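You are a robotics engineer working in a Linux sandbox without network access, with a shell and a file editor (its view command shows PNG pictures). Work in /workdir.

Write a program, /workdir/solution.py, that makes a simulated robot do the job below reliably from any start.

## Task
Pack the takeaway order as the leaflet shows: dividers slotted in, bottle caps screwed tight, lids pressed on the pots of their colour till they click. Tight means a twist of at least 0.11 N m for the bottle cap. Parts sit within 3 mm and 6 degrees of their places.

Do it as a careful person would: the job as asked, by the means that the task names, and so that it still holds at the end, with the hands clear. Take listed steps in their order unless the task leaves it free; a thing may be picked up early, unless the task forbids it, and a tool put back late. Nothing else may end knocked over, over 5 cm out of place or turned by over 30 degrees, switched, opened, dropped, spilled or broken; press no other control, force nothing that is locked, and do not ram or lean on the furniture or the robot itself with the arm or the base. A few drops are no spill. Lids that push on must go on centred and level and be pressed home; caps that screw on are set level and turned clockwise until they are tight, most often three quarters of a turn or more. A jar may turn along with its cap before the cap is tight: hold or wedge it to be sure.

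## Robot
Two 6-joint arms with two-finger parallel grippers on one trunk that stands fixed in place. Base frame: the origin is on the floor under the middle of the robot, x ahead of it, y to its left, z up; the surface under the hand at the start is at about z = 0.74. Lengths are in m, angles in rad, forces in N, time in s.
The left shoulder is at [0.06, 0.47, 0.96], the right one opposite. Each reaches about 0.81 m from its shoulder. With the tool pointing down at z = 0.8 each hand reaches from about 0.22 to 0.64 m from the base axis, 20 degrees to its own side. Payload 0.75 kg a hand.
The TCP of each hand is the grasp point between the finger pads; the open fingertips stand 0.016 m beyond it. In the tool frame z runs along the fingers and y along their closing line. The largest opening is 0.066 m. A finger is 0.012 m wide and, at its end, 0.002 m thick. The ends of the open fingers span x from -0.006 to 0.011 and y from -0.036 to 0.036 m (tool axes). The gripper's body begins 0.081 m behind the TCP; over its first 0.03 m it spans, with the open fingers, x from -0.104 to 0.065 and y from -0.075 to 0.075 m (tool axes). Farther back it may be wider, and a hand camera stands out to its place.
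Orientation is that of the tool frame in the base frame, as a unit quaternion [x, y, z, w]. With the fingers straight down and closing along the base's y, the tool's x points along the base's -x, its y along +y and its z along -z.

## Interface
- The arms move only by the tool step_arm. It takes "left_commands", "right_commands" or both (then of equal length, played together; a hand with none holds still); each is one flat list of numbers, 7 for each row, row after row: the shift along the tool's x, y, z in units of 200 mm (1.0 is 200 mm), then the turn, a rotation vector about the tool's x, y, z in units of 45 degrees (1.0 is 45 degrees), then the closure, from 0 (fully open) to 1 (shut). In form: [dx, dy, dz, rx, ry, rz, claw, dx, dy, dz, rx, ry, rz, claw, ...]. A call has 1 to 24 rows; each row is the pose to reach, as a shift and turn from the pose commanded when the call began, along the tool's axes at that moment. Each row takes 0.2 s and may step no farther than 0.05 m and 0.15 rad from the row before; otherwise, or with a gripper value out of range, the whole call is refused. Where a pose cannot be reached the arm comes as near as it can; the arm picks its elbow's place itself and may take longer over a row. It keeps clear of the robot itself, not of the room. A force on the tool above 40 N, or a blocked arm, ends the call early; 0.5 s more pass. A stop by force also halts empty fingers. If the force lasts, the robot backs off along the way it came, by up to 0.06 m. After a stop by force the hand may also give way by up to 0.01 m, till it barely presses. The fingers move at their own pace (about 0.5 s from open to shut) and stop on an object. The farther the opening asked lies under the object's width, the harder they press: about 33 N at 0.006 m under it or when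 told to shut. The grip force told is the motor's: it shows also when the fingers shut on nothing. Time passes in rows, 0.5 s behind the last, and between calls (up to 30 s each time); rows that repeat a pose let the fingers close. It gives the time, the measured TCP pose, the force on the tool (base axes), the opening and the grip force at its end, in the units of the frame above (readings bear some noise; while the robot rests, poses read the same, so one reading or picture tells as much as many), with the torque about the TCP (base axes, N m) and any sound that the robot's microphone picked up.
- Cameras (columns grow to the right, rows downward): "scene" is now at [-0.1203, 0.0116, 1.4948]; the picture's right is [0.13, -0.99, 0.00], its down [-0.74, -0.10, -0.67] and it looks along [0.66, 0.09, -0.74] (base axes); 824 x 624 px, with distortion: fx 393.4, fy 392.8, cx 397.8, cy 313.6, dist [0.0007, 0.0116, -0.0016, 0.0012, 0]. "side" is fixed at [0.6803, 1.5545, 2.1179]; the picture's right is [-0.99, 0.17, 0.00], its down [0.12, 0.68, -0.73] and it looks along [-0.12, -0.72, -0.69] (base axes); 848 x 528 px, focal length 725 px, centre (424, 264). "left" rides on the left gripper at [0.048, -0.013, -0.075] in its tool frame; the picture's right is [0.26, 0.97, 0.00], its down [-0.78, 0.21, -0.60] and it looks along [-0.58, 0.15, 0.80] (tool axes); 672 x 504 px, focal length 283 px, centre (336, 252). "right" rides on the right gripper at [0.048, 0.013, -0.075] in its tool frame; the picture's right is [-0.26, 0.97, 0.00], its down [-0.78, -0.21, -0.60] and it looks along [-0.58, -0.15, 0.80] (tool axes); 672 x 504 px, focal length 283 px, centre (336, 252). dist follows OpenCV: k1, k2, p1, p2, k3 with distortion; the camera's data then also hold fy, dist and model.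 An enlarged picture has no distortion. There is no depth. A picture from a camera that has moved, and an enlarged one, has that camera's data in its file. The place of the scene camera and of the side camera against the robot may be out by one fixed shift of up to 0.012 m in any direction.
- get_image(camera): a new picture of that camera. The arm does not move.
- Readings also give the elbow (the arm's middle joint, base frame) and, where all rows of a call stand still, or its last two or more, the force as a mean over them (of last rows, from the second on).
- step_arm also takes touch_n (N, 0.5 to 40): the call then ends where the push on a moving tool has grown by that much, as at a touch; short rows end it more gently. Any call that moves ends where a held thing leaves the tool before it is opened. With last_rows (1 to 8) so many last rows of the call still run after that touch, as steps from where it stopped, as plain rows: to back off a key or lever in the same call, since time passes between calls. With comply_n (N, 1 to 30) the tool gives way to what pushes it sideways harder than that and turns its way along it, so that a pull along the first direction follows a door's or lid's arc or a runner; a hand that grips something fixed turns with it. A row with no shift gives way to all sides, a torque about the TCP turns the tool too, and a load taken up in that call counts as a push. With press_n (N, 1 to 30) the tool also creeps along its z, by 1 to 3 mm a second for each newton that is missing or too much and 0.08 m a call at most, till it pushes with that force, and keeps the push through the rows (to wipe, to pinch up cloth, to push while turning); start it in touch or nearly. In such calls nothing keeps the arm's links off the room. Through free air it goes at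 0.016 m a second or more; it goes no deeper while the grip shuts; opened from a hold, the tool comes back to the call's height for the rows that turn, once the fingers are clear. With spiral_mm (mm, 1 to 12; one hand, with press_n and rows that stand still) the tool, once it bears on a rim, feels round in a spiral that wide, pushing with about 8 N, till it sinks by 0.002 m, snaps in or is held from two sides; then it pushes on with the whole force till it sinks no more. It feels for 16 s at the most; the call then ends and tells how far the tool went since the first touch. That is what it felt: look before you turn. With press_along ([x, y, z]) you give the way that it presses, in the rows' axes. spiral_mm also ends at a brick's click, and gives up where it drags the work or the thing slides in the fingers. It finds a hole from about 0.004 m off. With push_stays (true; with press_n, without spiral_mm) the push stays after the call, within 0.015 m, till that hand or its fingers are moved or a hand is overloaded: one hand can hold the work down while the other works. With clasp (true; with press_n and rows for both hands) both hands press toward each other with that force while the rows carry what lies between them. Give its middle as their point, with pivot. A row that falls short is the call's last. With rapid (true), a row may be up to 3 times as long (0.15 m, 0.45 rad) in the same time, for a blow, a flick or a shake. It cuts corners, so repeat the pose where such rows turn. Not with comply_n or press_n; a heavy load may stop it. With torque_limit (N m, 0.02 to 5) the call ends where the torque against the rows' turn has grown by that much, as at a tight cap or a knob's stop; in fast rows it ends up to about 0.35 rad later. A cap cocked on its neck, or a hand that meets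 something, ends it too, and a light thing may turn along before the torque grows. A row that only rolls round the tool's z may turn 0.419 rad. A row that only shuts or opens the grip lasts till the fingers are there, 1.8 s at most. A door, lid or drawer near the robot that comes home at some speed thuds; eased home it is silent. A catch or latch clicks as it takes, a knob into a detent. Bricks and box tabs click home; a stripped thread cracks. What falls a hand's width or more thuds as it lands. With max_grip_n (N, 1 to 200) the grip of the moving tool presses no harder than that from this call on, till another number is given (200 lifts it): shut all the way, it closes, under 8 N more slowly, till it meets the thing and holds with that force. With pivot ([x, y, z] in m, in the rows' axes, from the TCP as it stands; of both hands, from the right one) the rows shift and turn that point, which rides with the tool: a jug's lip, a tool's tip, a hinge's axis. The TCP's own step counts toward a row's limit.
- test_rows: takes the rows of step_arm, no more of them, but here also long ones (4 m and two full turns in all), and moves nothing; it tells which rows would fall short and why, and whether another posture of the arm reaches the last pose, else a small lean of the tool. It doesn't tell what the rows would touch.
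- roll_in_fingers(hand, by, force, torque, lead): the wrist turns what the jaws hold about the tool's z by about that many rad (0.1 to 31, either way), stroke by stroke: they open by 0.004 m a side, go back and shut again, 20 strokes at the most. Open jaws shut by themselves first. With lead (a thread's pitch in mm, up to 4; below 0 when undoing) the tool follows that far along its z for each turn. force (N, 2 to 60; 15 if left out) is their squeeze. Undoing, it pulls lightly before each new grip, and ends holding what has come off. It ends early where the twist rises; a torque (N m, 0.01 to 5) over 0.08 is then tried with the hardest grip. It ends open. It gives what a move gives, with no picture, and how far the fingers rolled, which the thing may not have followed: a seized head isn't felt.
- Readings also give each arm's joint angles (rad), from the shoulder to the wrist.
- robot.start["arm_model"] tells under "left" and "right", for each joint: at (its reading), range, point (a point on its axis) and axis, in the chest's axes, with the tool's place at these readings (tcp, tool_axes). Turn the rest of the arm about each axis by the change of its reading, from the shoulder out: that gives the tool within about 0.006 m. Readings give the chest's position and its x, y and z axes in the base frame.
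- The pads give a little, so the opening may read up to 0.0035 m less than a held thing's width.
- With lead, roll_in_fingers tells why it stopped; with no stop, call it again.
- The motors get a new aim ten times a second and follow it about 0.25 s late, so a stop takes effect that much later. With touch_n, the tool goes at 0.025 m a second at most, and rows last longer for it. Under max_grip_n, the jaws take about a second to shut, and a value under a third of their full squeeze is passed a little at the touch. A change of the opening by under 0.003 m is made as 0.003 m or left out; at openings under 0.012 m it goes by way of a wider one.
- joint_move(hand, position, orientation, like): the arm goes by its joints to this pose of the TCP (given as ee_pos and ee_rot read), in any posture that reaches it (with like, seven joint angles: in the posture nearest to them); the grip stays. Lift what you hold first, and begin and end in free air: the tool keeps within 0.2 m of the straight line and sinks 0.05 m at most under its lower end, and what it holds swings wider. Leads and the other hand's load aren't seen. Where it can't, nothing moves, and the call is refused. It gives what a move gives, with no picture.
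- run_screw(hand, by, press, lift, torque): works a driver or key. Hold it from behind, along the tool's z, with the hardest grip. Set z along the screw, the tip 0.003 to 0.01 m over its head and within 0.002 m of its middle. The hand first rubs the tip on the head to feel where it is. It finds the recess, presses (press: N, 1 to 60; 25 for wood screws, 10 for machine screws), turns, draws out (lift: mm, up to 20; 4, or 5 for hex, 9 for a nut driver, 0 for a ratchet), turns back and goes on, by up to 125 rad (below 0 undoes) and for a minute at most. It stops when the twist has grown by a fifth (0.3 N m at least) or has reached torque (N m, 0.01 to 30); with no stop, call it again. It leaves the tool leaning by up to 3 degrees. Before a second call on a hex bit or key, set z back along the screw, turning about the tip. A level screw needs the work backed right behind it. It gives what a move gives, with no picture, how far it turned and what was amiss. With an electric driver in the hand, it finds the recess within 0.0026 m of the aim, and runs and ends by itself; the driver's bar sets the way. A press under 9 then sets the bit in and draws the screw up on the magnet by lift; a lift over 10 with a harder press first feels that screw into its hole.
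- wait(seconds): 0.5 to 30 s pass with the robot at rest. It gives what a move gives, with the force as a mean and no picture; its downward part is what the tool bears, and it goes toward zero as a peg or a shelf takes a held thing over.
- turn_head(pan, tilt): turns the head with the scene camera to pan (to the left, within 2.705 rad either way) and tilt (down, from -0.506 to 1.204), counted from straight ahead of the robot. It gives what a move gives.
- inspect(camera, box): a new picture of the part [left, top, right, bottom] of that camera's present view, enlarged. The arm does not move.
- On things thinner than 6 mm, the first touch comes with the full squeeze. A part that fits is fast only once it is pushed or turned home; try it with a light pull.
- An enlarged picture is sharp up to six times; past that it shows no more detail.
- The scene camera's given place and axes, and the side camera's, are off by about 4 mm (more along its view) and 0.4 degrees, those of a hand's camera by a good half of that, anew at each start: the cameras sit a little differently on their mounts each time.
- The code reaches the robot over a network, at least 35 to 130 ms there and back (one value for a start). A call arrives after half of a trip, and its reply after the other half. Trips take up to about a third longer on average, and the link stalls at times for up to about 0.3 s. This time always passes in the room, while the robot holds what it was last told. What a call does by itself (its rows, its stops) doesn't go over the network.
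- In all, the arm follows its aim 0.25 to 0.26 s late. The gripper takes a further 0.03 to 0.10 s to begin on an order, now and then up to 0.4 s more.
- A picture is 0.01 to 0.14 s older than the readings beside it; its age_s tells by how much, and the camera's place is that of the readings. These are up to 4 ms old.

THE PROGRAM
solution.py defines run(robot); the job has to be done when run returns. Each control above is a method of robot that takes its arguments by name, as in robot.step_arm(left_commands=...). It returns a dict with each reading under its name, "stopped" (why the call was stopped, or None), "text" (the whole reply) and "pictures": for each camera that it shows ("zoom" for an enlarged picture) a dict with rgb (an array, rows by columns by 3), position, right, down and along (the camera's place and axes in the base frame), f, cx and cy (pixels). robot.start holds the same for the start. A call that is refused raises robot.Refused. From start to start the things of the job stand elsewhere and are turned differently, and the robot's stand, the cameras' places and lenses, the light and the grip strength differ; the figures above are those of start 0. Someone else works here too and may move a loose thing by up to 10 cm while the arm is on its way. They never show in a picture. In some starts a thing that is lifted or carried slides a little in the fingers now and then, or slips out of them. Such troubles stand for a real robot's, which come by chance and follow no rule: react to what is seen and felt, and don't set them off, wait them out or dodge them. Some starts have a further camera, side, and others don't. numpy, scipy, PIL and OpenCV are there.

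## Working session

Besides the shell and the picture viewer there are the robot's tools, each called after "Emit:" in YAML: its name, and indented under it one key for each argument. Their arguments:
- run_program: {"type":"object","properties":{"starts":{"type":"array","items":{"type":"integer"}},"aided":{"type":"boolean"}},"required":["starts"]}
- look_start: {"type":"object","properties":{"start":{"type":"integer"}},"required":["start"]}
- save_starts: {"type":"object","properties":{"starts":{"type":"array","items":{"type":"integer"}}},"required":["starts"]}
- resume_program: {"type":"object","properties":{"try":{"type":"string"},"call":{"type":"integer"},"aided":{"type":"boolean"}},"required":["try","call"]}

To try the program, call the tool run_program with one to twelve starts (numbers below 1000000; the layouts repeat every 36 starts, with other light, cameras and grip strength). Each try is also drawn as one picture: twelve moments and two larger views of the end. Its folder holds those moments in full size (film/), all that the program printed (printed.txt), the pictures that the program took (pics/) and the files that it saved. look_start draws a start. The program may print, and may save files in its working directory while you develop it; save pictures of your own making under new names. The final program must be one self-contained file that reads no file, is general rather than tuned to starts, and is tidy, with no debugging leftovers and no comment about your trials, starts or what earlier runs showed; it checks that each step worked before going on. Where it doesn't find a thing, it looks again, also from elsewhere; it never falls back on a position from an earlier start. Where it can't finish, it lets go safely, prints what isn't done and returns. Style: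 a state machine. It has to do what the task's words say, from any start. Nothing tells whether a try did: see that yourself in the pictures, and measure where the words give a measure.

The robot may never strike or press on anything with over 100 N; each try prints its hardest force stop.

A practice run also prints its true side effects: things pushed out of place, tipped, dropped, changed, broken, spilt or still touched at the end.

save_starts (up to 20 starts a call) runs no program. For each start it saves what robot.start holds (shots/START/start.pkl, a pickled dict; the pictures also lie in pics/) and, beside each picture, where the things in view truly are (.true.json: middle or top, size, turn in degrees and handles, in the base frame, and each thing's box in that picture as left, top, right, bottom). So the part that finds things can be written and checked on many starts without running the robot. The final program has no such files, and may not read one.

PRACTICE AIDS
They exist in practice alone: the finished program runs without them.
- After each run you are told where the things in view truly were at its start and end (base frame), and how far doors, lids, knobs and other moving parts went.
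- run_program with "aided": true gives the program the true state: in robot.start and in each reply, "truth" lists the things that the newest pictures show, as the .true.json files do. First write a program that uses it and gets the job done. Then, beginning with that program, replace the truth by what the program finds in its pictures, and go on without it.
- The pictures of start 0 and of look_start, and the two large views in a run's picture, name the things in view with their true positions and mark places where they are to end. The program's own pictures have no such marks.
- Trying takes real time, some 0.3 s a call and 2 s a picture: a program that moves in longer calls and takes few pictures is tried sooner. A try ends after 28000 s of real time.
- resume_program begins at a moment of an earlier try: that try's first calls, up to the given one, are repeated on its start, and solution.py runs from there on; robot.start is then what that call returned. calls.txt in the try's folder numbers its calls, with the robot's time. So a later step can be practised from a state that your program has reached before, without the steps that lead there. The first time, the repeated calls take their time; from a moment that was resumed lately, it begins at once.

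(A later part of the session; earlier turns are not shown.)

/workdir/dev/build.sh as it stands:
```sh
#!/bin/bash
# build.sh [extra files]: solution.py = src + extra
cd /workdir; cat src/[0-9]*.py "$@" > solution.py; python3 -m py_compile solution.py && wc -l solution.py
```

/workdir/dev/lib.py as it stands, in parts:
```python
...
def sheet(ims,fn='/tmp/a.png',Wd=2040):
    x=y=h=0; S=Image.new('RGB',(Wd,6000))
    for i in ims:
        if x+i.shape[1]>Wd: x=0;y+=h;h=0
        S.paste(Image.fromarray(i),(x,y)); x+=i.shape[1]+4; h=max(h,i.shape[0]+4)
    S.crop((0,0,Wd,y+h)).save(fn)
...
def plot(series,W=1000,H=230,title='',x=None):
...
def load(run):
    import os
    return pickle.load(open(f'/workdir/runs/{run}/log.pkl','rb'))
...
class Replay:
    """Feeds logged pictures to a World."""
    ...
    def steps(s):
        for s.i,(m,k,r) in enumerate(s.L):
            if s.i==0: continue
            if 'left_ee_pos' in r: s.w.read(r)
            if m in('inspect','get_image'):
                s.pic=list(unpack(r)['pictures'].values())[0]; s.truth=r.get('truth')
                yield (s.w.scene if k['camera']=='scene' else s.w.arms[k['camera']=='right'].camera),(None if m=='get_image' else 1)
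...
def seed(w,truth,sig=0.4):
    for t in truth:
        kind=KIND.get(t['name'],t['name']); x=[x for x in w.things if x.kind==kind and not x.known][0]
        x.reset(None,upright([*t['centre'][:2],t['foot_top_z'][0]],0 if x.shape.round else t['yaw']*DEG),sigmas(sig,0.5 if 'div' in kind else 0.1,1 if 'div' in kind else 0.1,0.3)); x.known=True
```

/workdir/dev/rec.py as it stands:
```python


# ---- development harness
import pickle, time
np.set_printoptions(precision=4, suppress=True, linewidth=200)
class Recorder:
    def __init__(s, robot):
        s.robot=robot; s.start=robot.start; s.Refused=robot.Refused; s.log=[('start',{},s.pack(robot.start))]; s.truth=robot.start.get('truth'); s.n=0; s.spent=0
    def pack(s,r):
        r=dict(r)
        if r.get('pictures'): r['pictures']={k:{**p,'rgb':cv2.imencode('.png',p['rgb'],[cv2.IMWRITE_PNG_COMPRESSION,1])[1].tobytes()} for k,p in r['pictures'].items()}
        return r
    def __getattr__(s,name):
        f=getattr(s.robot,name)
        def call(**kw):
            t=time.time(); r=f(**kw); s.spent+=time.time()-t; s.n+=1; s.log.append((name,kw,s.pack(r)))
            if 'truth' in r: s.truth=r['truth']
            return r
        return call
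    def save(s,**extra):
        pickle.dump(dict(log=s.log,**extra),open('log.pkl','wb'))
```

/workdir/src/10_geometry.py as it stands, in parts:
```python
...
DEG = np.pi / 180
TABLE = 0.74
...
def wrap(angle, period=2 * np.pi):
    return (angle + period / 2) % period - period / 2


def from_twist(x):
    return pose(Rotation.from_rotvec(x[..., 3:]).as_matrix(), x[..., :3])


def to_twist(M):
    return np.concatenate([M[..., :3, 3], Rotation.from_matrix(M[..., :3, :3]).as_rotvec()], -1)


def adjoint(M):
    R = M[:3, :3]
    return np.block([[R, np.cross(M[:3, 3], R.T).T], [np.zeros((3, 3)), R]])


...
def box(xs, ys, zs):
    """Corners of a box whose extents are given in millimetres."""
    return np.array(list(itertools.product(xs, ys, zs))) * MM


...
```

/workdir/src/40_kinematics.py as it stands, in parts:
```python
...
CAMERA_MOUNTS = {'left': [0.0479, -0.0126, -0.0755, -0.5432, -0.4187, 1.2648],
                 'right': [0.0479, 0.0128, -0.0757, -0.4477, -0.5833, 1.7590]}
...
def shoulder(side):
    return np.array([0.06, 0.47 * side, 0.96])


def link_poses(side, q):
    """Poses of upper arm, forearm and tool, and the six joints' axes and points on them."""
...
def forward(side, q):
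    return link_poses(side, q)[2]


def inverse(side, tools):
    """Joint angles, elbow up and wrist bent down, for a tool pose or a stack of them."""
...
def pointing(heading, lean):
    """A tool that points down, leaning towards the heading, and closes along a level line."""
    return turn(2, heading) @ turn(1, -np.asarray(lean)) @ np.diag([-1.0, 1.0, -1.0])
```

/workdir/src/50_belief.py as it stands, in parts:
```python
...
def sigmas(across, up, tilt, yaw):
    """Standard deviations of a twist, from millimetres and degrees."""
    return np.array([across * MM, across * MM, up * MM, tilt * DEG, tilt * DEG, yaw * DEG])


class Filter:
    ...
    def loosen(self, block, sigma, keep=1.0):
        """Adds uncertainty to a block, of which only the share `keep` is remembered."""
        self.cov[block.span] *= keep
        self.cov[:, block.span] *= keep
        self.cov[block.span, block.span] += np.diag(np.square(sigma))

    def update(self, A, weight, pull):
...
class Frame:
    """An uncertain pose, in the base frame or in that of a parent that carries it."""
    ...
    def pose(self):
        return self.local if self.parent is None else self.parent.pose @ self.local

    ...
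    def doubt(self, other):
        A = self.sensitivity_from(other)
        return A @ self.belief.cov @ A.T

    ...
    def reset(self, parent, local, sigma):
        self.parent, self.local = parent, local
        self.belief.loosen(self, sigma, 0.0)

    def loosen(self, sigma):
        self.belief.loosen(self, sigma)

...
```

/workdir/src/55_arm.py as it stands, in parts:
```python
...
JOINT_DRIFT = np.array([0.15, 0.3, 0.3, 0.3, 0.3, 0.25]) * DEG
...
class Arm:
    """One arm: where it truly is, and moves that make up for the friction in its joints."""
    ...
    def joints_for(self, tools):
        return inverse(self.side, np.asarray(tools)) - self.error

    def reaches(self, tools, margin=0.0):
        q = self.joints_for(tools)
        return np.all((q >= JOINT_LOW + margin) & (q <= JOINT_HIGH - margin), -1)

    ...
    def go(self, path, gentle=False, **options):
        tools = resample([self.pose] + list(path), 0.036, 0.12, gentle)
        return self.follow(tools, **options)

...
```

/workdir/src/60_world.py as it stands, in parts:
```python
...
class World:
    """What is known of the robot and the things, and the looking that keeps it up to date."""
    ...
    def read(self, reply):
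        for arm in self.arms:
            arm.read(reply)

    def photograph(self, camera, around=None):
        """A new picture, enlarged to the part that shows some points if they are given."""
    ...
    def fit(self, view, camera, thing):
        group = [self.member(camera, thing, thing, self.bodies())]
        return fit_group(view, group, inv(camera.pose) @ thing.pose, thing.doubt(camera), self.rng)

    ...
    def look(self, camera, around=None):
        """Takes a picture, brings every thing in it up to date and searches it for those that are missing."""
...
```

View /tmp/a.png

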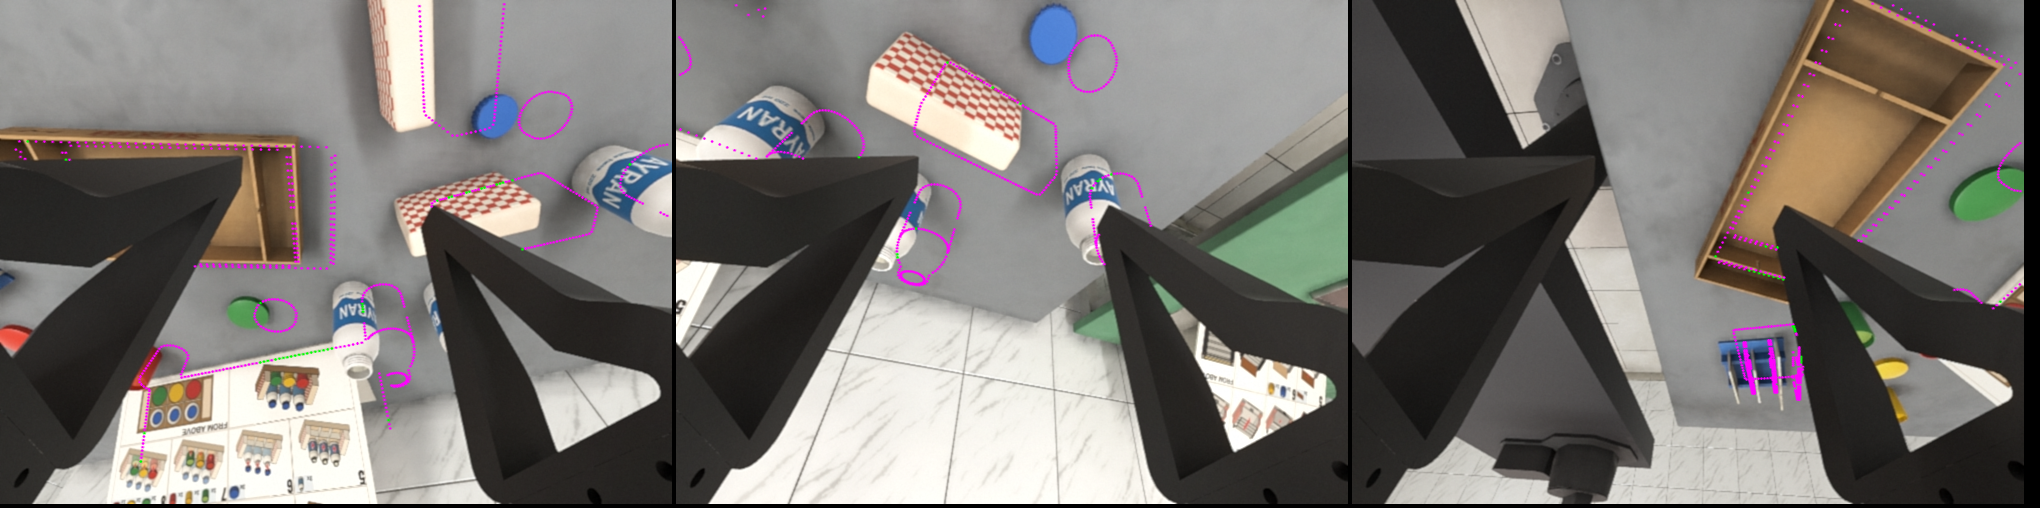

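```bash
cd /workdir && cat > /tmp/t6.py <<'E'
exec(open('/workdir/dev/lib.py').read())
out={}
for run in sys.argv[1:]:
    R=Replay(run); w=R.w; seed(w,R.start['truth']); w.search=lambda *a:None
    for cam,around in R.steps():
        a=cam.parent
        if a and around is None: w.belief.loosen(a.drift,JOINT_DRIFT*4)
        kn=[t.known for t in w.things]
        v=w.look(cam,around)
        for t,k in zip(w.things,kn): t.known=k
        if a:
            T0=forward(a.side,a.reading); d=np.r_[a.pose[:3,3]-T0[:3,3],Rotation.from_matrix(a.pose[:3,:3]@T0[:3,:3].T).as_rotvec()]
            print(run[-1],R.i,a.name[0],'q',(a.reading/DEG).round(0),'err',(a.error/DEG).round(1),'dp',(d[:3]*1000).round(1),'drot',(d[3:]/DEG).round(1),'mount',(to_twist(inv(from_twist(np.array(CAMERA_MOUNTS[a.name])))@cam.local)*1000).round(1) if R.i in(8,26) else '', sum(t.fit.good for t in w.things if t.fit))
E
python3 /tmp/t6.py 006_start0 006_start1 006_start2 006_start3
```

```text
0 7 l q [-36. -35. 118.  31. 100. -97.] err [0. 0. 0. 0. 0. 0.] dp [0. 0. 0.] drot [0. 0. 0.] mount  0
0 8 l q [-36. -35. 118.  31. 100. -97.] err [0. 0. 0. 0. 0. 0.] dp [0. 0. 0.] drot [0. 0. 0.] mount [-1.5 -2.7 -5.1  0.5 -0.2 -0.8] 0
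0 13 l q [25. 10. 97. -0. 74. -9.] err [0. 0. 0. 0. 0. 0.] dp [0. 0. 0.] drot [0. 0. 0.] mount  0
0 18 l q [ 10.   5. 105.  -7.  54.  25.] err [0. 0. 0. 0. 0. 0.] dp [0. 0. 0.] drot [0. 0. 0.] mount  0
0 23 l q [ 41.   8. 102.   6.  69. -70.] err [0. 0. 0. 0. 0. 0.] dp [0. 0. 0.] drot [0. 0. 0.] mount  0
0 25 r q [ -42.  -29.  119.   37.  105. -108.] err [ 0.8  0.7 -0.8  0.7  0.5 -3.9] dp [2.8 2.7 3.3] drot [ 0.  -2.6  4.1] mount  12
0 26 r q [ -42.  -29.  119.   37.  105. -108.] err [ 0.5  0.4 -0.5  0.7  0.5 -4.2] dp [1.7 2.7 2.9] drot [ 0.  -2.8  4.1] mount [-0.2  0.6  2.   1.4 -1.6  0.9] 12
0 31 r q [25. 10. 97. -0. 74. -9.] err [-0.3  0.7 -0.8  0.1  1.3 -5.1] dp [ 0.1 -1.7 -0.6] drot [-0.4  1.2  4.8] mount  4
0 36 r q [  9.   5. 105.  -7.  55.  25.] err [-0.2  0.8 -0.9  0.3  1.2 -4.8] dp [ 0.5 -1.3 -1.8] drot [-1.3  1.4  4.2] mount  1
0 41 r q [ 41.   7. 102.   6.  68. -69.] err [-0.5  0.5 -0.5  0.1  1.2 -5.3] dp [ 0.5 -3.  -0.8] drot [-0.4  0.6  4.8] mount  10
1 7 l q [-36. -35. 119.  31. 100. -97.] err [ 1.5  1.4 -0.9  0.4  1.4  0.7] dp [ 1.2 -5.   1.6] drot [-1.3  1.5 -1.7] mount  14
1 8 l q [-36. -35. 119.  31. 100. -97.] err [ 1.4  1.4 -0.9  0.4  1.4  0.6] dp [ 1.1 -4.9  1.6] drot [-1.4  1.5 -1.7] mount [-0.2  2.3  2.9  3.1  0.2  1.5] 9
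1 13 l q [ 25.  10.  97.  -0.  73. -10.] err [-0.5  1.4 -2.  -0.1  2.9 -0.8] dp [1.2 3.5 0.3] drot [ 1.1  2.1 -0.4] mount  8
1 18 l q [ 10.   5. 105.  -8.  54.  25.] err [-0.2  1.6 -2.2 -0.   3.1 -0.6] dp [ 0.7  2.  -1.9] drot [ 0.7  2.5 -0. ] mount  5
1 23 l q [ 41.   7. 103.   6.  68. -69.] err [-0.6  1.3 -1.5 -0.3  2.8 -0.9] dp [ 1.8  5.  -1.2] drot [ 1.8  1.7 -0.6] mount  4
1 25 r q [ -41.  -30.  119.   37.  106. -107.] err [ 1.5  0.7 -0.6 -0.6  1.  -0.7] dp [-1.1  3.3  0.2] drot [-0.   0.7  2.6] mount  14
1 26 r q [ -41.  -30.  119.   37.  106. -107.] err [ 1.6  0.8 -0.7 -0.6  1.  -0.6] dp [-1.   3.2  0.5] drot [-0.   0.7  2.7] mount [-1.9  0.7  5.1 -3.2  2.2  2.1] 10
1 31 r q [ 25.  10.  97.   0.  74. -10.] err [ 0.   1.1 -1.5 -0.8  2.2 -1.9] dp [ 1.  -2.6 -0.1] drot [-1.5  1.3  2.1] mount  7
1 36 r q [ 10.   5. 105.  -7.  54.  24.] err [ 0.4  1.2 -1.7 -1.1  2.5 -1.4] dp [ 0.8 -0.8 -0.6] drot [-1.9  1.8  1.8] mount  2
1 41 r q [ 41.   7. 102.   6.  68. -70.] err [-0.2  1.  -1.3 -0.7  2.3 -2.1] dp [ 1.5 -3.7 -0.1] drot [-1.7  0.9  2.3] mount  9
2 7 l q [-36. -34. 119.  31. 100. -97.] err [-2.4  0.3 -0.2  3.7  0.2 -0.1] dp [ 5.8 -0.4  7. ] drot [-3.  -2.   1.9] mount  11
2 8 l q [-36. -34. 119.  31. 100. -97.] err [-2.4  0.3 -0.2  3.7  0.3 -0.1] dp [ 5.7 -0.2  7.2] drot [-3.  -2.   1.9] mount [ 0.4  1.8  3.1 -3.3  0.3 -1.9] 8
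2 13 l q [25. 10. 97. -0. 73. -9.] err [-1.6 -0.5  0.6  3.8 -0.7  0.4] dp [-1.1 -1.6  0.9] drot [-3.6  1.   3.1] mount  6
2 18 l q [ 10.   5. 105.  -8.  54.  25.] err [-1.5 -0.3  0.3  3.8 -0.6  0.5] dp [-0.3  0.8 -0.1] drot [-3.7 -0.   3.2] mount  4
2 23 l q [ 41.   7. 102.   6.  68. -70.] err [-1.3 -0.7  0.6  3.8 -0.6  0.6] dp [-1.9 -2.3  2.9] drot [-3.1  1.9  3.3] mount  6
2 25 r q [ -41.  -30.  119.   37.  105. -108.] err [-2.2  0.2 -0.6  2.3  0.5 -0.3] dp [ 3.6 -3.4  7. ] drot [ 1.7 -1.7 -1.7] mount  13
2 26 r q [ -41.  -30.  119.   37.  105. -108.] err [-2.4  0.2 -0.4  2.3  0.5 -0.6] dp [ 3.2 -3.8  6.4] drot [ 1.7 -1.8 -1.6] mount [-0.7  1.   0.1 -1.9  0.1 -1.4] 10
2 31 r q [25. 10. 97.  0. 73. -9.] err [-1.  -0.3  0.4  2.6 -0.7  0.4] dp [-0.   1.7  0.7] drot [ 2.5  0.5 -2.2] mount  5
2 36 r q [ 10.   5. 105.  -8.  54.  25.] err [-1.  -0.5  0.1  2.5 -0.3  0.6] dp [ 0.  -0.2  2.4] drot [ 2.6 -0.3 -2.3] mount  2
2 41 r q [ 41.   7. 102.   6.  68. -70.] err [-0.6 -0.6  0.8  2.6 -1.   0.8] dp [-2.4  2.9  1.4] drot [ 2.3  1.  -2.4] mount  13
3 7 l q [-35. -34. 119.  31. 100. -97.] err [-1.  -1.4  0.8 -0.3 -1.5  0.8] dp [-0.5  3.6 -0.7] drot [ 1.1 -1.   2.5] mount  12
3 8 l q [-35. -34. 119.  31. 100. -97.] err [-1.1 -1.4  0.8 -0.3 -1.4  0.7] dp [-0.7  3.8 -0.9] drot [ 1.1 -1.   2.5] mount [ 2.2  1.9  1.2 -0.8 -0.8  0.8] 10
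3 13 l q [25. 10. 96.  0. 74. -9.] err [ 0.4 -1.4  2.1  0.1 -3.2  1.6] dp [-0.5 -3.2 -0.3] drot [-1.2 -2.3  1.2] mount  7
3 18 l q [ 10.   5. 105.  -8.  54.  25.] err [ 0.2 -1.5  1.9 -0.  -3.1  1.5] dp [ 0.1 -1.9  2.7] drot [-1.  -2.6  0.9] mount  3
3 23 l q [ 41.   7. 103.   6.  68. -70.] err [ 0.7 -1.2  1.9  0.1 -3.2  1.9] dp [-2.2 -4.4 -0.5] drot [-1.7 -1.7  1.5] mount  9
3 25 r q [ -42.  -30.  119.   37.  106. -108.] err [-0.3 -0.1  0.   0.8  0.2  0.4] dp [0.4 1.3 1.9] drot [ 0.7 -0.2 -0.4] mount  12
3 26 r q [ -42.  -30.  119.   37.  106. -108.] err [-0.3  0.1 -0.   0.8  0.2  0.4] dp [0.9 1.  1.6] drot [ 0.8 -0.1 -0.4] mount [ 0.1  2.5  1.1 -2.3  1.1  0.5] 12
3 31 r q [25. 10. 97.  0. 73. -9.] err [-0.4  0.2 -0.2  0.7  0.3  0.3] dp [ 0.3 -0.6 -0.1] drot [ 0.5  0.5 -0.9] mount  6
3 36 r q [ 10.   5. 105.  -8.  54.  25.] err [-0.4 -0.  -0.2  0.6  0.4  0.3] dp [-0.5 -1.2  0.5] drot [ 0.6  0.3 -0.9] mount  1
3 41 r q [ 41.   7. 102.   6.  68. -70.] err [-0.4 -0.   0.   0.8  0.2  0.3] dp [-0.3 -0.8  0.2] drot [ 0.4  0.7 -1. ] mount  12
```

```bash
cd /workdir && cat > dev/x_cal.py <<'E'
def watch_pose(arm,target,at):
    d=np.asarray(target)-at; return pose(pointing(np.arctan2(d[1],d[0]),np.arctan2(np.hypot(*d[:2]),-d[2])-22*DEG),at)
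def run(robot):
    robot=Recorder(robot); w=World(robot); rng=np.random.default_rng(1)
    park=lambda a: watch_pose(a,[0.43,0.08,0.76],np.array([0.25,0.48*a.side,1.10]))
    for a in w.arms: a.go([park(a)])
    w.photograph(w.scene,box((200,800),(-600,820),(740,860)))
    for y0,y1 in ((-0.22,0.38),(-0.62,-0.1),(0.26,0.84)):
        w.photograph(w.scene,box((200,800),(y0*1000,y1*1000),(740,800)))
    for a in w.arms:
        w.photograph(a.camera)
        P=[]
        while len(P)<20:
            p=np.array([rng.uniform(.27,.5),rng.uniform(-.1,.55)*a.side,rng.uniform(.92,.99)])
            d=p-shoulder(a.side); h=np.arctan2(d[1],d[0])+rng.uniform(-1.5,1.5)
            T=pose(pointing(h,rng.uniform(-.3,.6)),p)
            C=T@a.camera.local; aim=C[:3,3]+C[:3,2]*(TABLE-C[2,3])/C[2,2]
            if a.reaches(T,0.08) and .3<aim[0]<.65 and -.3<aim[1]<.55: P.append(T)
        cur=a.pose
        while P:
            j=int(np.argmin([norm(a.joints_for(T)-a.reading) for T in P])); T=P.pop(j)
            a.go([T]); w.photograph(a.camera)
        if a.side<0:
            a.go([pose(pointing(.6,.1),[.4,-.1,.95])])
            def st(x,n=1): return robot.step_arm(right_commands=[*(np.array(x)/200),0,0,0,0]*n)
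            for k in range(6): st([0,0,0])
            for k in range(10): st([20*(-1)**k,0,0],2)
            for ax in range(3):
                for k in range(16): st(np.eye(3)[ax]*(1 if k<10 else -1))
        else: a.go([park(a)])
    robot.save()
E
dev/build.sh dev/rec.py dev/x_cal.py
```

```text
1164 solution.py
```

Emit:
run_program:
  starts: [1,2,3,4,12,13]
  aided: true

```text
start 1: the program ran to its end; ended at 132 s after 154 calls; force stops 0; side effects: none; picture: runs/008_start1/film.png
truly, at the start (base frame, m): takeaway carrier middle [0.436, 0.111, 0.757], turned 68.0 degrees; long divider middle [0.457, -0.25, 0.766], turned -81.0 degrees; short divider middle [0.377, -0.262, 0.766], turned -81.0 degrees; short divider middle [0.417, -0.256, 0.766], turned -81.0 degrees; ayran bottle middle [0.646, 0.246, 0.8], turned 55.0 degrees; ayran bottle middle [0.685, 0.366, 0.8], turned -28.0 degrees; ayran bottle middle [0.571, 0.547, 0.8], turned -49.0 degrees; relish pot middle [0.648, -0.111, 0.766], turned 118.0 degrees; mustard pot middle [0.674, -0.354, 0.766], turned 179.0 degrees; herb dip pot middle [0.533, -0.097, 0.766], turned 132.0 degrees; wrapped toast middle [0.542, 0.39, 0.78], turned -94.0 degrees; wrapped toast middle [0.386, 0.367, 0.78], turned -8.0 degrees; bottle cap middle [0.475, 0.443, 0.747], turned 112.0 degrees; bottle cap middle [0.308, 0.442, 0.747], turned 19.0 degrees; bottle cap middle [0.372, 0.5, 0.747], turned -167.0 degrees; red pot lid middle [0.548, -0.265, 0.745], turned -163.0 degrees
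truly, at the end (base frame, m): takeaway carrier middle [0.436, 0.111, 0.757], turned 68.0 degrees; long divider middle [0.457, -0.25, 0.766], turned -81.0 degrees; short divider middle [0.377, -0.262, 0.766], turned -81.0 degrees; short divider middle [0.417, -0.256, 0.766], turned -81.0 degrees; ayran bottle middle [0.646, 0.246, 0.8], turned 55.0 degrees; ayran bottle middle [0.685, 0.366, 0.8], turned -28.0 degrees; ayran bottle middle [0.571, 0.547, 0.8], turned -49.0 degrees; relish pot middle [0.648, -0.111, 0.766], turned 118.0 degrees; mustard pot middle [0.674, -0.354, 0.766], turned 179.0 degrees; herb dip pot middle [0.533, -0.097, 0.766], turned 132.0 degrees; wrapped toast middle [0.542, 0.39, 0.78], turned -94.0 degrees; wrapped toast middle [0.386, 0.367, 0.78], turned -8.0 degrees; bottle cap middle [0.475, 0.443, 0.747], turned 112.0 degrees; bottle cap middle [0.308, 0.442, 0.747], turned 19.0 degrees; bottle cap middle [0.372, 0.5, 0.747], turned -167.0 degrees; red pot lid middle [0.548, -0.265, 0.745], turned -163.0 degrees

start 2: the program ran to its end; ended at 134 s after 154 calls; force stops 0; side effects: none; picture: runs/008_start2/film.png
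truly, at the start (base frame, m): takeaway carrier middle [0.395, 0.096, 0.757], turned 152.0 degrees; long divider middle [0.316, -0.21, 0.766], turned -89.0 degrees; short divider middle [0.236, -0.211, 0.766], turned -89.0 degrees; short divider middle [0.276, -0.211, 0.766], turned -89.0 degrees; ayran bottle middle [0.391, 0.339, 0.8], turned -87.0 degrees; ayran bottle middle [0.538, 0.324, 0.8], turned 34.0 degrees; ayran bottle middle [0.284, 0.336, 0.8], turned 139.0 degrees; relish pot middle [0.591, -0.3, 0.766], turned 13.0 degrees; mustard pot middle [0.623, -0.175, 0.766], turned -179.0 degrees; herb dip pot middle [0.511, -0.205, 0.766], turned -105.0 degrees; wrapped toast middle [0.414, 0.526, 0.78], turned 67.0 degrees; wrapped toast middle [0.324, 0.26, 0.78], turned -174.0 degrees; bottle cap middle [0.643, 0.416, 0.747], turned -56.0 degrees; bottle cap middle [0.456, 0.419, 0.747], turned 87.0 degrees; bottle cap middle [0.268, 0.433, 0.747], turned -77.0 degrees; red pot lid middle [0.419, -0.219, 0.745], turned -89.0 degrees
truly, at the end (base frame, m): takeaway carrier middle [0.395, 0.096, 0.757], turned 152.0 degrees; long divider middle [0.316, -0.21, 0.766], turned -89.0 degrees; short divider middle [0.236, -0.211, 0.766], turned -89.0 degrees; short divider middle [0.276, -0.211, 0.766], turned -89.0 degrees; ayran bottle middle [0.391, 0.339, 0.8], turned -87.0 degrees; ayran bottle middle [0.538, 0.324, 0.8], turned 34.0 degrees; ayran bottle middle [0.284, 0.336, 0.8], turned 139.0 degrees; relish pot middle [0.591, -0.3, 0.766], turned 13.0 degrees; mustard pot middle [0.623, -0.175, 0.766], turned -179.0 degrees; herb dip pot middle [0.511, -0.205, 0.766], turned -105.0 degrees; wrapped toast middle [0.414, 0.526, 0.78], turned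 67.0 degrees; wrapped toast middle [0.324, 0.26, 0.78], turned -174.0 degrees; bottle cap middle [0.643, 0.416, 0.747], turned -56.0 degrees; bottle cap middle [0.456, 0.419, 0.747], turned 87.0 degrees; bottle cap middle [0.268, 0.433, 0.747], turned -77.0 degrees; red pot lid middle [0.419, -0.219, 0.745], turned -89.0 degrees

start 3: the program ran to its end; ended at 141 s after 154 calls; force stops 0; side effects: none; picture: runs/008_start3/film.png
truly, at the start (base frame, m): takeaway carrier middle [0.498, 0.028, 0.757], turned -90.0 degrees; long divider middle [0.332, -0.189, 0.766], turned -98.0 degrees; short divider middle [0.253, -0.178, 0.766], turned -98.0 degrees; short divider middle [0.293, -0.183, 0.766], turned -98.0 degrees; ayran bottle middle [0.499, 0.389, 0.8], turned -86.0 degrees; ayran bottle middle [0.42, 0.488, 0.8], turned 65.0 degrees; ayran bottle middle [0.386, 0.347, 0.8], turned -77.0 degrees; relish pot middle [0.478, -0.338, 0.766], turned -89.0 degrees; mustard pot middle [0.529, -0.22, 0.766], turned 69.0 degrees; herb dip pot middle [0.347, -0.438, 0.766], turned -1.0 degrees; wrapped toast middle [0.284, 0.335, 0.78], turned 86.0 degrees; wrapped toast middle [0.646, 0.464, 0.78], turned 51.0 degrees; bottle cap middle [0.376, 0.173, 0.747], turned -108.0 degrees; bottle cap middle [0.357, 0.033, 0.747], turned 96.0 degrees; bottle cap middle [0.244, 0.528, 0.747], turned 62.0 degrees; red pot lid middle [0.425, -0.259, 0.745], turned -79.0 degrees
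truly, at the end (base frame, m): takeaway carrier middle [0.498, 0.028, 0.757], turned -90.0 degrees; long divider middle [0.332, -0.189, 0.766], turned -98.0 degrees; short divider middle [0.253, -0.178, 0.766], turned -98.0 degrees; short divider middle [0.293, -0.183, 0.766], turned -98.0 degrees; ayran bottle middle [0.499, 0.389, 0.8], turned -86.0 degrees; ayran bottle middle [0.42, 0.488, 0.8], turned 65.0 degrees; ayran bottle middle [0.386, 0.347, 0.8], turned -77.0 degrees; relish pot middle [0.478, -0.338, 0.766], turned -89.0 degrees; mustard pot middle [0.529, -0.22, 0.766], turned 69.0 degrees; herb dip pot middle [0.347, -0.438, 0.766], turned -1.0 degrees; wrapped toast middle [0.284, 0.335, 0.78], turned 86.0 degrees; wrapped toast middle [0.646, 0.464, 0.78], turned 51.0 degrees; bottle cap middle [0.376, 0.173, 0.747], turned -108.0 degrees; bottle cap middle [0.357, 0.033, 0.747], turned 96.0 degrees; bottle cap middle [0.244, 0.528, 0.747], turned 62.0 degrees; red pot lid middle [0.425, -0.259, 0.745], turned -79.0 degrees

start 4: the program ran to its end; ended at 134 s after 154 calls; force stops 0; side effects: none; picture: runs/008_start4/film.png
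truly, at the start (base frame, m): takeaway carrier middle [0.499, 0.131, 0.757], turned -83.0 degrees; long divider middle [0.382, -0.182, 0.766], turned -96.0 degrees; short divider middle [0.303, -0.173, 0.766], turned -96.0 degrees; short divider middle [0.343, -0.177, 0.766], turned -96.0 degrees; ayran bottle middle [0.536, 0.322, 0.8], turned 87.0 degrees; ayran bottle middle [0.632, 0.129, 0.8], turned 152.0 degrees; ayran bottle middle [0.535, 0.619, 0.8], turned 164.0 degrees; relish pot middle [0.636, -0.406, 0.766], turned 121.0 degrees; mustard pot middle [0.579, -0.082, 0.766], turned 173.0 degrees; herb dip pot middle [0.519, -0.258, 0.766], turned -66.0 degrees; wrapped toast middle [0.352, 0.332, 0.78], turned -161.0 degrees; wrapped toast middle [0.388, 0.513, 0.78], turned -139.0 degrees; bottle cap middle [0.391, 0.426, 0.747], turned 90.0 degrees; bottle cap middle [0.374, 0.257, 0.747], turned 126.0 degrees; bottle cap middle [0.296, 0.453, 0.747], turned 166.0 degrees; red pot lid middle [0.366, -0.027, 0.745], turned 9.0 degrees
truly, at the end (base frame, m): takeaway carrier middle [0.499, 0.131, 0.757], turned -83.0 degrees; long divider middle [0.382, -0.182, 0.766], turned -96.0 degrees; short divider middle [0.303, -0.173, 0.766], turned -96.0 degrees; short divider middle [0.343, -0.177, 0.766], turned -96.0 degrees; ayran bottle middle [0.536, 0.322, 0.8], turned 87.0 degrees; ayran bottle middle [0.632, 0.129, 0.8], turned 152.0 degrees; ayran bottle middle [0.535, 0.619, 0.8], turned 164.0 degrees; relish pot middle [0.636, -0.406, 0.766], turned 121.0 degrees; mustard pot middle [0.579, -0.082, 0.766], turned 173.0 degrees; herb dip pot middle [0.519, -0.258, 0.766], turned -66.0 degrees; wrapped toast middle [0.352, 0.332, 0.78],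 turned -161.0 degrees; wrapped toast middle [0.388, 0.513, 0.78], turned -139.0 degrees; bottle cap middle [0.391, 0.426, 0.747], turned 90.0 degrees; bottle cap middle [0.374, 0.257, 0.747], turned 126.0 degrees; bottle cap middle [0.296, 0.453, 0.747], turned 166.0 degrees; red pot lid middle [0.366, -0.027, 0.745], turned 9.0 degrees

start 12: the program ran to its end; ended at 143 s after 154 calls; force stops 0; side effects: none; picture: runs/008_start12/film.png
truly, at the start (base frame, m): takeaway carrier middle [0.437, 0.011, 0.757], turned -143.0 degrees; long divider middle [0.284, -0.291, 0.766], turned -100.0 degrees; short divider middle [0.205, -0.276, 0.766], turned -100.0 degrees; short divider middle [0.245, -0.283, 0.766], turned -100.0 degrees; ayran bottle middle [0.4, 0.304, 0.8], turned -113.0 degrees; ayran bottle middle [0.216, 0.405, 0.8], turned 73.0 degrees; ayran bottle middle [0.489, 0.393, 0.8], turned -17.0 degrees; relish pot middle [0.468, -0.4, 0.766], turned -102.0 degrees; mustard pot middle [0.65, -0.18, 0.766], turned 30.0 degrees; herb dip pot middle [0.371, -0.447, 0.766], turned -37.0 degrees; wrapped toast middle [0.319, 0.535, 0.78], turned -29.0 degrees; wrapped toast middle [0.261, 0.324, 0.78], turned -9.0 degrees; bottle cap middle [0.244, -0.071, 0.747], turned -131.0 degrees; bottle cap middle [0.394, 0.217, 0.747], turned -4.0 degrees; bottle cap middle [0.288, 0.243, 0.747], turned -35.0 degrees; red pot lid middle [0.531, -0.199, 0.745], turned -160.0 degrees
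truly, at the end (base frame, m): takeaway carrier middle [0.437, 0.011, 0.757], turned -143.0 degrees; long divider middle [0.284, -0.291, 0.766], turned -100.0 degrees; short divider middle [0.205, -0.276, 0.766], turned -100.0 degrees; short divider middle [0.245, -0.283, 0.766], turned -100.0 degrees; ayran bottle middle [0.4, 0.304, 0.8], turned -113.0 degrees; ayran bottle middle [0.216, 0.405, 0.8], turned 73.0 degrees; ayran bottle middle [0.489, 0.393, 0.8], turned -17.0 degrees; relish pot middle [0.468, -0.4, 0.766], turned -102.0 degrees; mustard pot middle [0.65, -0.18, 0.766], turned 30.0 degrees; herb dip pot middle [0.371, -0.447, 0.766], turned -37.0 degrees; wrapped toast middle [0.319, 0.535, 0.78], turned -29.0 degrees; wrapped toast middle [0.261, 0.324, 0.78], turned -9.0 degrees; bottle cap middle [0.244, -0.071, 0.747], turned -131.0 degrees; bottle cap middle [0.394, 0.217, 0.747], turned -4.0 degrees; bottle cap middle [0.288, 0.243, 0.747], turned -35.0 degrees; red pot lid middle [0.531, -0.199, 0.745], turned -160.0 degrees

start 13: the program ran to its end; ended at 133 s after 154 calls; force stops 0; side effects: none; picture: runs/008_start13/film.png
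truly, at the start (base frame, m): takeaway carrier middle [0.433, 0.106, 0.757], turned -90.0 degrees; long divider middle [0.34, -0.225, 0.766], turned -82.0 degrees; short divider middle [0.261, -0.236, 0.766], turned -82.0 degrees; short divider middle [0.301, -0.231, 0.766], turned -82.0 degrees; ayran bottle middle [0.589, 0.468, 0.8], turned -84.0 degrees; ayran bottle middle [0.364, 0.436, 0.8], turned -140.0 degrees; ayran bottle middle [0.627, 0.29, 0.8], turned 142.0 degrees; relish pot middle [0.429, -0.184, 0.766], turned -176.0 degrees; mustard pot middle [0.565, -0.15, 0.766], turned 165.0 degrees; herb dip pot middle [0.523, -0.258, 0.766], turned -52.0 degrees; wrapped toast middle [0.516, 0.316, 0.78], turned -20.0 degrees; wrapped toast middle [0.301, 0.291, 0.78], turned 10.0 degrees; bottle cap middle [0.252, 0.131, 0.747], turned -133.0 degrees; bottle cap middle [0.274, 0.436, 0.747], turned 0.0 degrees; bottle cap middle [0.433, 0.552, 0.747], turned -89.0 degrees; red pot lid middle [0.557, -0.035, 0.745], turned 42.0 degrees
truly, at the end (base frame, m): takeaway carrier middle [0.433, 0.106, 0.757], turned -90.0 degrees; long divider middle [0.34, -0.225, 0.766], turned -82.0 degrees; short divider middle [0.261, -0.236, 0.766], turned -82.0 degrees; short divider middle [0.301, -0.231, 0.766], turned -82.0 degrees; ayran bottle middle [0.589, 0.468, 0.8], turned -84.0 degrees; ayran bottle middle [0.364, 0.436, 0.8], turned -140.0 degrees; ayran bottle middle [0.627, 0.29, 0.8], turned 142.0 degrees; relish pot middle [0.429, -0.184, 0.766], turned -176.0 degrees; mustard pot middle [0.565, -0.15, 0.766], turned 165.0 degrees; herb dip pot middle [0.523, -0.258, 0.766], turned -52.0 degrees; wrapped toast middle [0.516, 0.316, 0.78], turned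 -20.0 degrees; wrapped toast middle [0.301, 0.291, 0.78], turned 10.0 degrees; bottle cap middle [0.252, 0.131, 0.747], turned -133.0 degrees; bottle cap middle [0.274, 0.436, 0.747], turned 0.0 degrees; bottle cap middle [0.433, 0.552, 0.747], turned -89.0 degrees; red pot lid middle [0.557, -0.035, 0.745], turned 42.0 degrees
```

```bash
cd /workdir && cat > /tmp/t6.py <<'E'
exec(open('/workdir/dev/lib.py').read())
class Loose(Frame):
    pass
out={}
for run in sys.argv[1:]:
    R=Replay(run); w=R.w; seed(w,R.start['truth']); w.search=lambda *a:None
    free={}
    for a in w.arms:
        free[a]=Frame(w.belief,np.eye(4),sigmas(1,1,1,1))
    Arm.pose=property(lambda s: forward(s.side,s.reading)@free[s].local)
    def sens(s):
        J=np.zeros((6,len(w.belief.cov))); J[:,free[s].span]=adjoint(s.pose); return J
    Arm.sensitivity=sens
    for cam,around in R.steps():
        a=cam.parent
        if a: free[a].reset(None,pose(free[a].local[:3,:3]),sigmas(5,5,2,2.5))
        kn=[t.known for t in w.things]
        v=w.look(cam,around)
        for t,k in zip(w.things,kn): t.known=k
        if a:
            n=sum(t.fit.matched for t in w.things if t.fit and t.fit.good); e=sum(t.fit.expected for t in w.things if t.fit)
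            out.setdefault((run,a.side),[]).append((a.reading.copy(),cam.pose.copy(),n,e,np.sqrt(np.diag(cam.doubt(None))),R.L[R.i-1][2][a.name+'_ee_rot'] if 'left_ee_rot' in R.L[R.i-1][2] else None))
    for a in w.arms:
        out[run,a.side]=(out[run,a.side],a.camera.local.copy()); print(run,a.name,' '.join('%d/%d'%x[2:4] for x in out[run,a.side][0] if x[2]<.7*x[3] or x[2]<150))
pickle.dump(out,open('/tmp/cal_%s.pkl'%sys.argv[1],'wb'))
E
export OMP_NUM_THREADS=1 OPENBLAS_NUM_THREADS=1; python3 /tmp/t6.py 008_start1 008_start2 008_start3 & python3 /tmp/t6.py 008_start4 008_start12 008_start13; wait
```

```text
008_start1 left 
008_start1 right 
008_start2 left 
008_start2 right 
008_start3 left 0/0
008_start3 right 
008_start4 left 
008_start4 right 
008_start12 left 
008_start12 right 
008_start13 left 
008_start13 right 
```

```bash
cd /workdir && cat > /tmp/t7.py <<'E'
exec(open('/workdir/dev/lib.py').read())
from scipy.optimize import least_squares
D={}
for f in ('008_start1','008_start4'): D.update(pickle.load(open(f'/tmp/cal_{f}.pkl','rb')))
def jac(side,q):
    _,_,T,ax,pt=link_poses(side,q); return T,np.cross(ax,T[:3,3]-pt).T,ax.T
def H_const(side,q,x): return forward(side,q+x[:6])
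def H_rot(side,q,x):
    T=forward(side,q+x[:6]); T[:3,3]=forward(side,q)[:3,3]; return T
def H_rotp(side,q,x):
    T=H_rot(side,q,x); T[:3,3]+=x[6:9]; return T
def H_rotj(side,q,x):
    T=H_rot(side,q,x); T[:3,3]+=jac(side,q)[1]@x[6:12]; return T
def H_null(side,q,x):
    T,Jv,Jw=jac(side,q); e=x[:6]-np.linalg.pinv(Jv)@Jv@x[:6]; T2=forward(side,q+e); T2[:3,3]=T[:3,3]+Jv@x[6:12]; return T2
def H_null2(side,q,x):
    T,Jv,Jw=jac(side,q); e=x[:6]-np.linalg.pinv(Jv)@Jv@x[:6]; T2=forward(side,q+e+x[6:12]); T2[:3,3]=T[:3,3]+Jv@x[6:12]; return T2
def H_wrist(side,q,x):
    T,Jv,Jw=jac(side,q); e=np.r_[-np.linalg.solve(Jv[:,:3],Jv[:,3:]@x[3:6]),x[3:6]]; T2=forward(side,q+e+x[6:12]); T2[:3,3]=T[:3,3]+Jv@x[6:12]; return T2
def H_tool(side,q,x): 
    T=forward(side,q+x[6:12]); return T@from_twist(np.r_[0,0,0,x[:3]])
for H in (H_const,H_rot,H_rotp,H_rotj,H_null,H_null2,H_wrist,H_tool):
    line_=[]
    for key,(rows,mount) in D.items():
        rows=[r for r in rows if r[2]>100]; side=key[1]
        def res(x,raw=False):
            r=[]
            for q,C,*_ in rows:
                T=H(side,q,x); Tm=C@inv(mount@from_twist(x[12:18])); r.append(np.r_[(Tm[:3,3]-T[:3,3])*1000,Rotation.from_matrix(Tm[:3,:3]@T[:3,:3].T).as_rotvec()/DEG])
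            r=np.array(r)
            return r if raw else np.r_[(r*[1,1,1,4,4,4]).ravel(),x[:12]*10,x[12:15]*2000,x[15:18]*500]
        s=least_squares(res,np.zeros(18),max_nfev=8); r=res(s.x,True)
        line_.append('%.1f/%.2f'%(np.sqrt((r[:,:3]**2).mean()),np.sqrt((r[:,3:]**2).mean())))
    print(H.__name__,' '.join(line_))
E
python3 /tmp/t7.py
```

```text
H_const 1.9/0.21 1.2/0.14 1.0/0.10 1.4/0.11 1.7/0.14 0.4/0.07 0.8/0.10 1.4/0.15 1.4/0.13 1.2/0.12 0.6/0.09 0.7/0.09
H_rot 3.0/0.15 2.0/0.12 2.1/0.08 2.0/0.06 2.2/0.09 0.6/0.07 1.3/0.09 2.8/0.10 1.9/0.09 2.0/0.09 1.3/0.08 1.9/0.07
H_rotp 2.2/0.15 1.4/0.12 1.9/0.08 1.6/0.06 1.6/0.09 0.5/0.07 1.0/0.09 1.9/0.10 1.4/0.09 1.3/0.09 1.3/0.08 1.8/0.07
H_rotj 1.5/0.15 1.0/0.12 0.9/0.08 1.1/0.06 1.3/0.09 0.4/0.07 0.7/0.09 1.1/0.10 1.1/0.09 0.9/0.09 0.6/0.08 0.6/0.07
H_null 1.5/0.34 1.0/0.22 0.9/0.33 1.1/0.23 1.3/0.30 0.4/0.10 0.7/0.19 1.1/0.34 1.1/0.23 0.9/0.23 0.6/0.20 0.6/0.27
H_null2 1.6/0.21 1.0/0.15 0.9/0.11 1.1/0.12 1.3/0.17 0.4/0.07 0.7/0.09 1.1/0.15 1.1/0.14 1.0/0.14 0.6/0.07 0.6/0.08
H_wrist 1.6/0.23 1.1/0.16 0.9/0.12 1.1/0.14 1.4/0.18 0.4/0.07 0.7/0.11 1.1/0.15 1.1/0.15 1.0/0.14 0.6/0.08 0.6/0.10
H_tool 1.9/0.21 1.2/0.15 1.0/0.10 1.3/0.12 1.7/0.14 0.4/0.07 0.8/0.10 1.3/0.15 1.4/0.14 1.1/0.12 0.6/0.09 0.7/0.09
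```

```bash
cd /workdir && cat > /tmp/t8.py <<'E'
exec(open('/tmp/t7.py').read().split('for H in')[0])
ims=[]
for key in [('008_start1',1),('008_start2',1),('008_start3',1),('008_start4',-1),('008_start12',-1)]:
    rows,mount=D[key]; rows=[r for r in rows if r[2]>100]; side=key[1]
    Q=np.array([r[0] for r in rows]); E=np.array([wrap(inverse(side,r[1]@inv(mount))-r[0]) for r in rows])/DEG
    for j in range(6): ims.append(plot([E[:,j]],x=Q[:,j]/DEG,W=335,H=200,title='%s j%d'%(key[0][9:],j)))
sheet(ims)
key=('008_start1',1); rows,mount=D[key]
for r in rows[:12]:
    T=r[1]@inv(mount); T0=forward(1,r[0]); print((r[0]/DEG).round(0),((T[:3,3]-T0[:3,3])*1000).round(1),(to_twist(inv(T0)@T)[:3]*1000).round(1),(r[4][:3]*1000).round(1))
E
python3 /tmp/t8.py
```

```text
[-36. -35. 119.  31. 100. -97.] [ 1.3 -4.8  1.8] [-5.1 -0.8  0.9] [0.9 1.  0.4]
[ 25.   6. 104.  26.  65. -82.] [-1.1  3.3  0.5] [ 2.6 -1.5 -1.8] [1.1 1.1 0.5]
[ 16.  12. 104.  37.  58. -91.] [-0.3  0.   1.8] [-0.9 -0.3 -1.6] [0.8 0.6 0.3]
[ 49.  22.  80.  -5.  80. -61.] [ 3.2  6.5 -1. ] [7.1 0.7 1.7] [1.2 1.  0.5]
[ 49.  43.  49.  -8.  91. -75.] [ 2.   7.9 -0.3] [ 7.6 -2.7  1.5] [0.7 0.7 0.4]
[ 40.  31.  64.   1.  83. -21.] [ 2.5  5.3 -1.2] [3.5 4.7 1.1] [0.7 0.6 0.3]
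[55. 16. 94.  1. 73. 17.] [ 5.7  6.6 -0. ] [-0.4  8.7  0. ] [0.6 0.6 0.3]
[ 55.   8. 101.  -3.  65.  31.] [ 4.7  6.7 -1.9] [-1.1  8.1  2. ] [0.6 0.8 0.3]
[29. 19. 86.  2. 76. 48.] [ 0.9  4.3 -0.3] [-2.3  3.8  0.2] [0.5 0.5 0.3]
[24. 17. 91.  3. 75. 46.] [1.2 3.3 0.7] [-2.3  2.6 -0.9] [0.5 0.5 0.3]
[17. 23. 80. 10. 88. 39.] [0.6 3.  1.1] [-1.3  2.6 -1.5] [0.5 0.6 0.3]
[31. 31. 71. 15. 86. 61.] [2.3 6.6 1.4] [-4.9  4.3 -2.9] [0.6 0.5 0.3]
```

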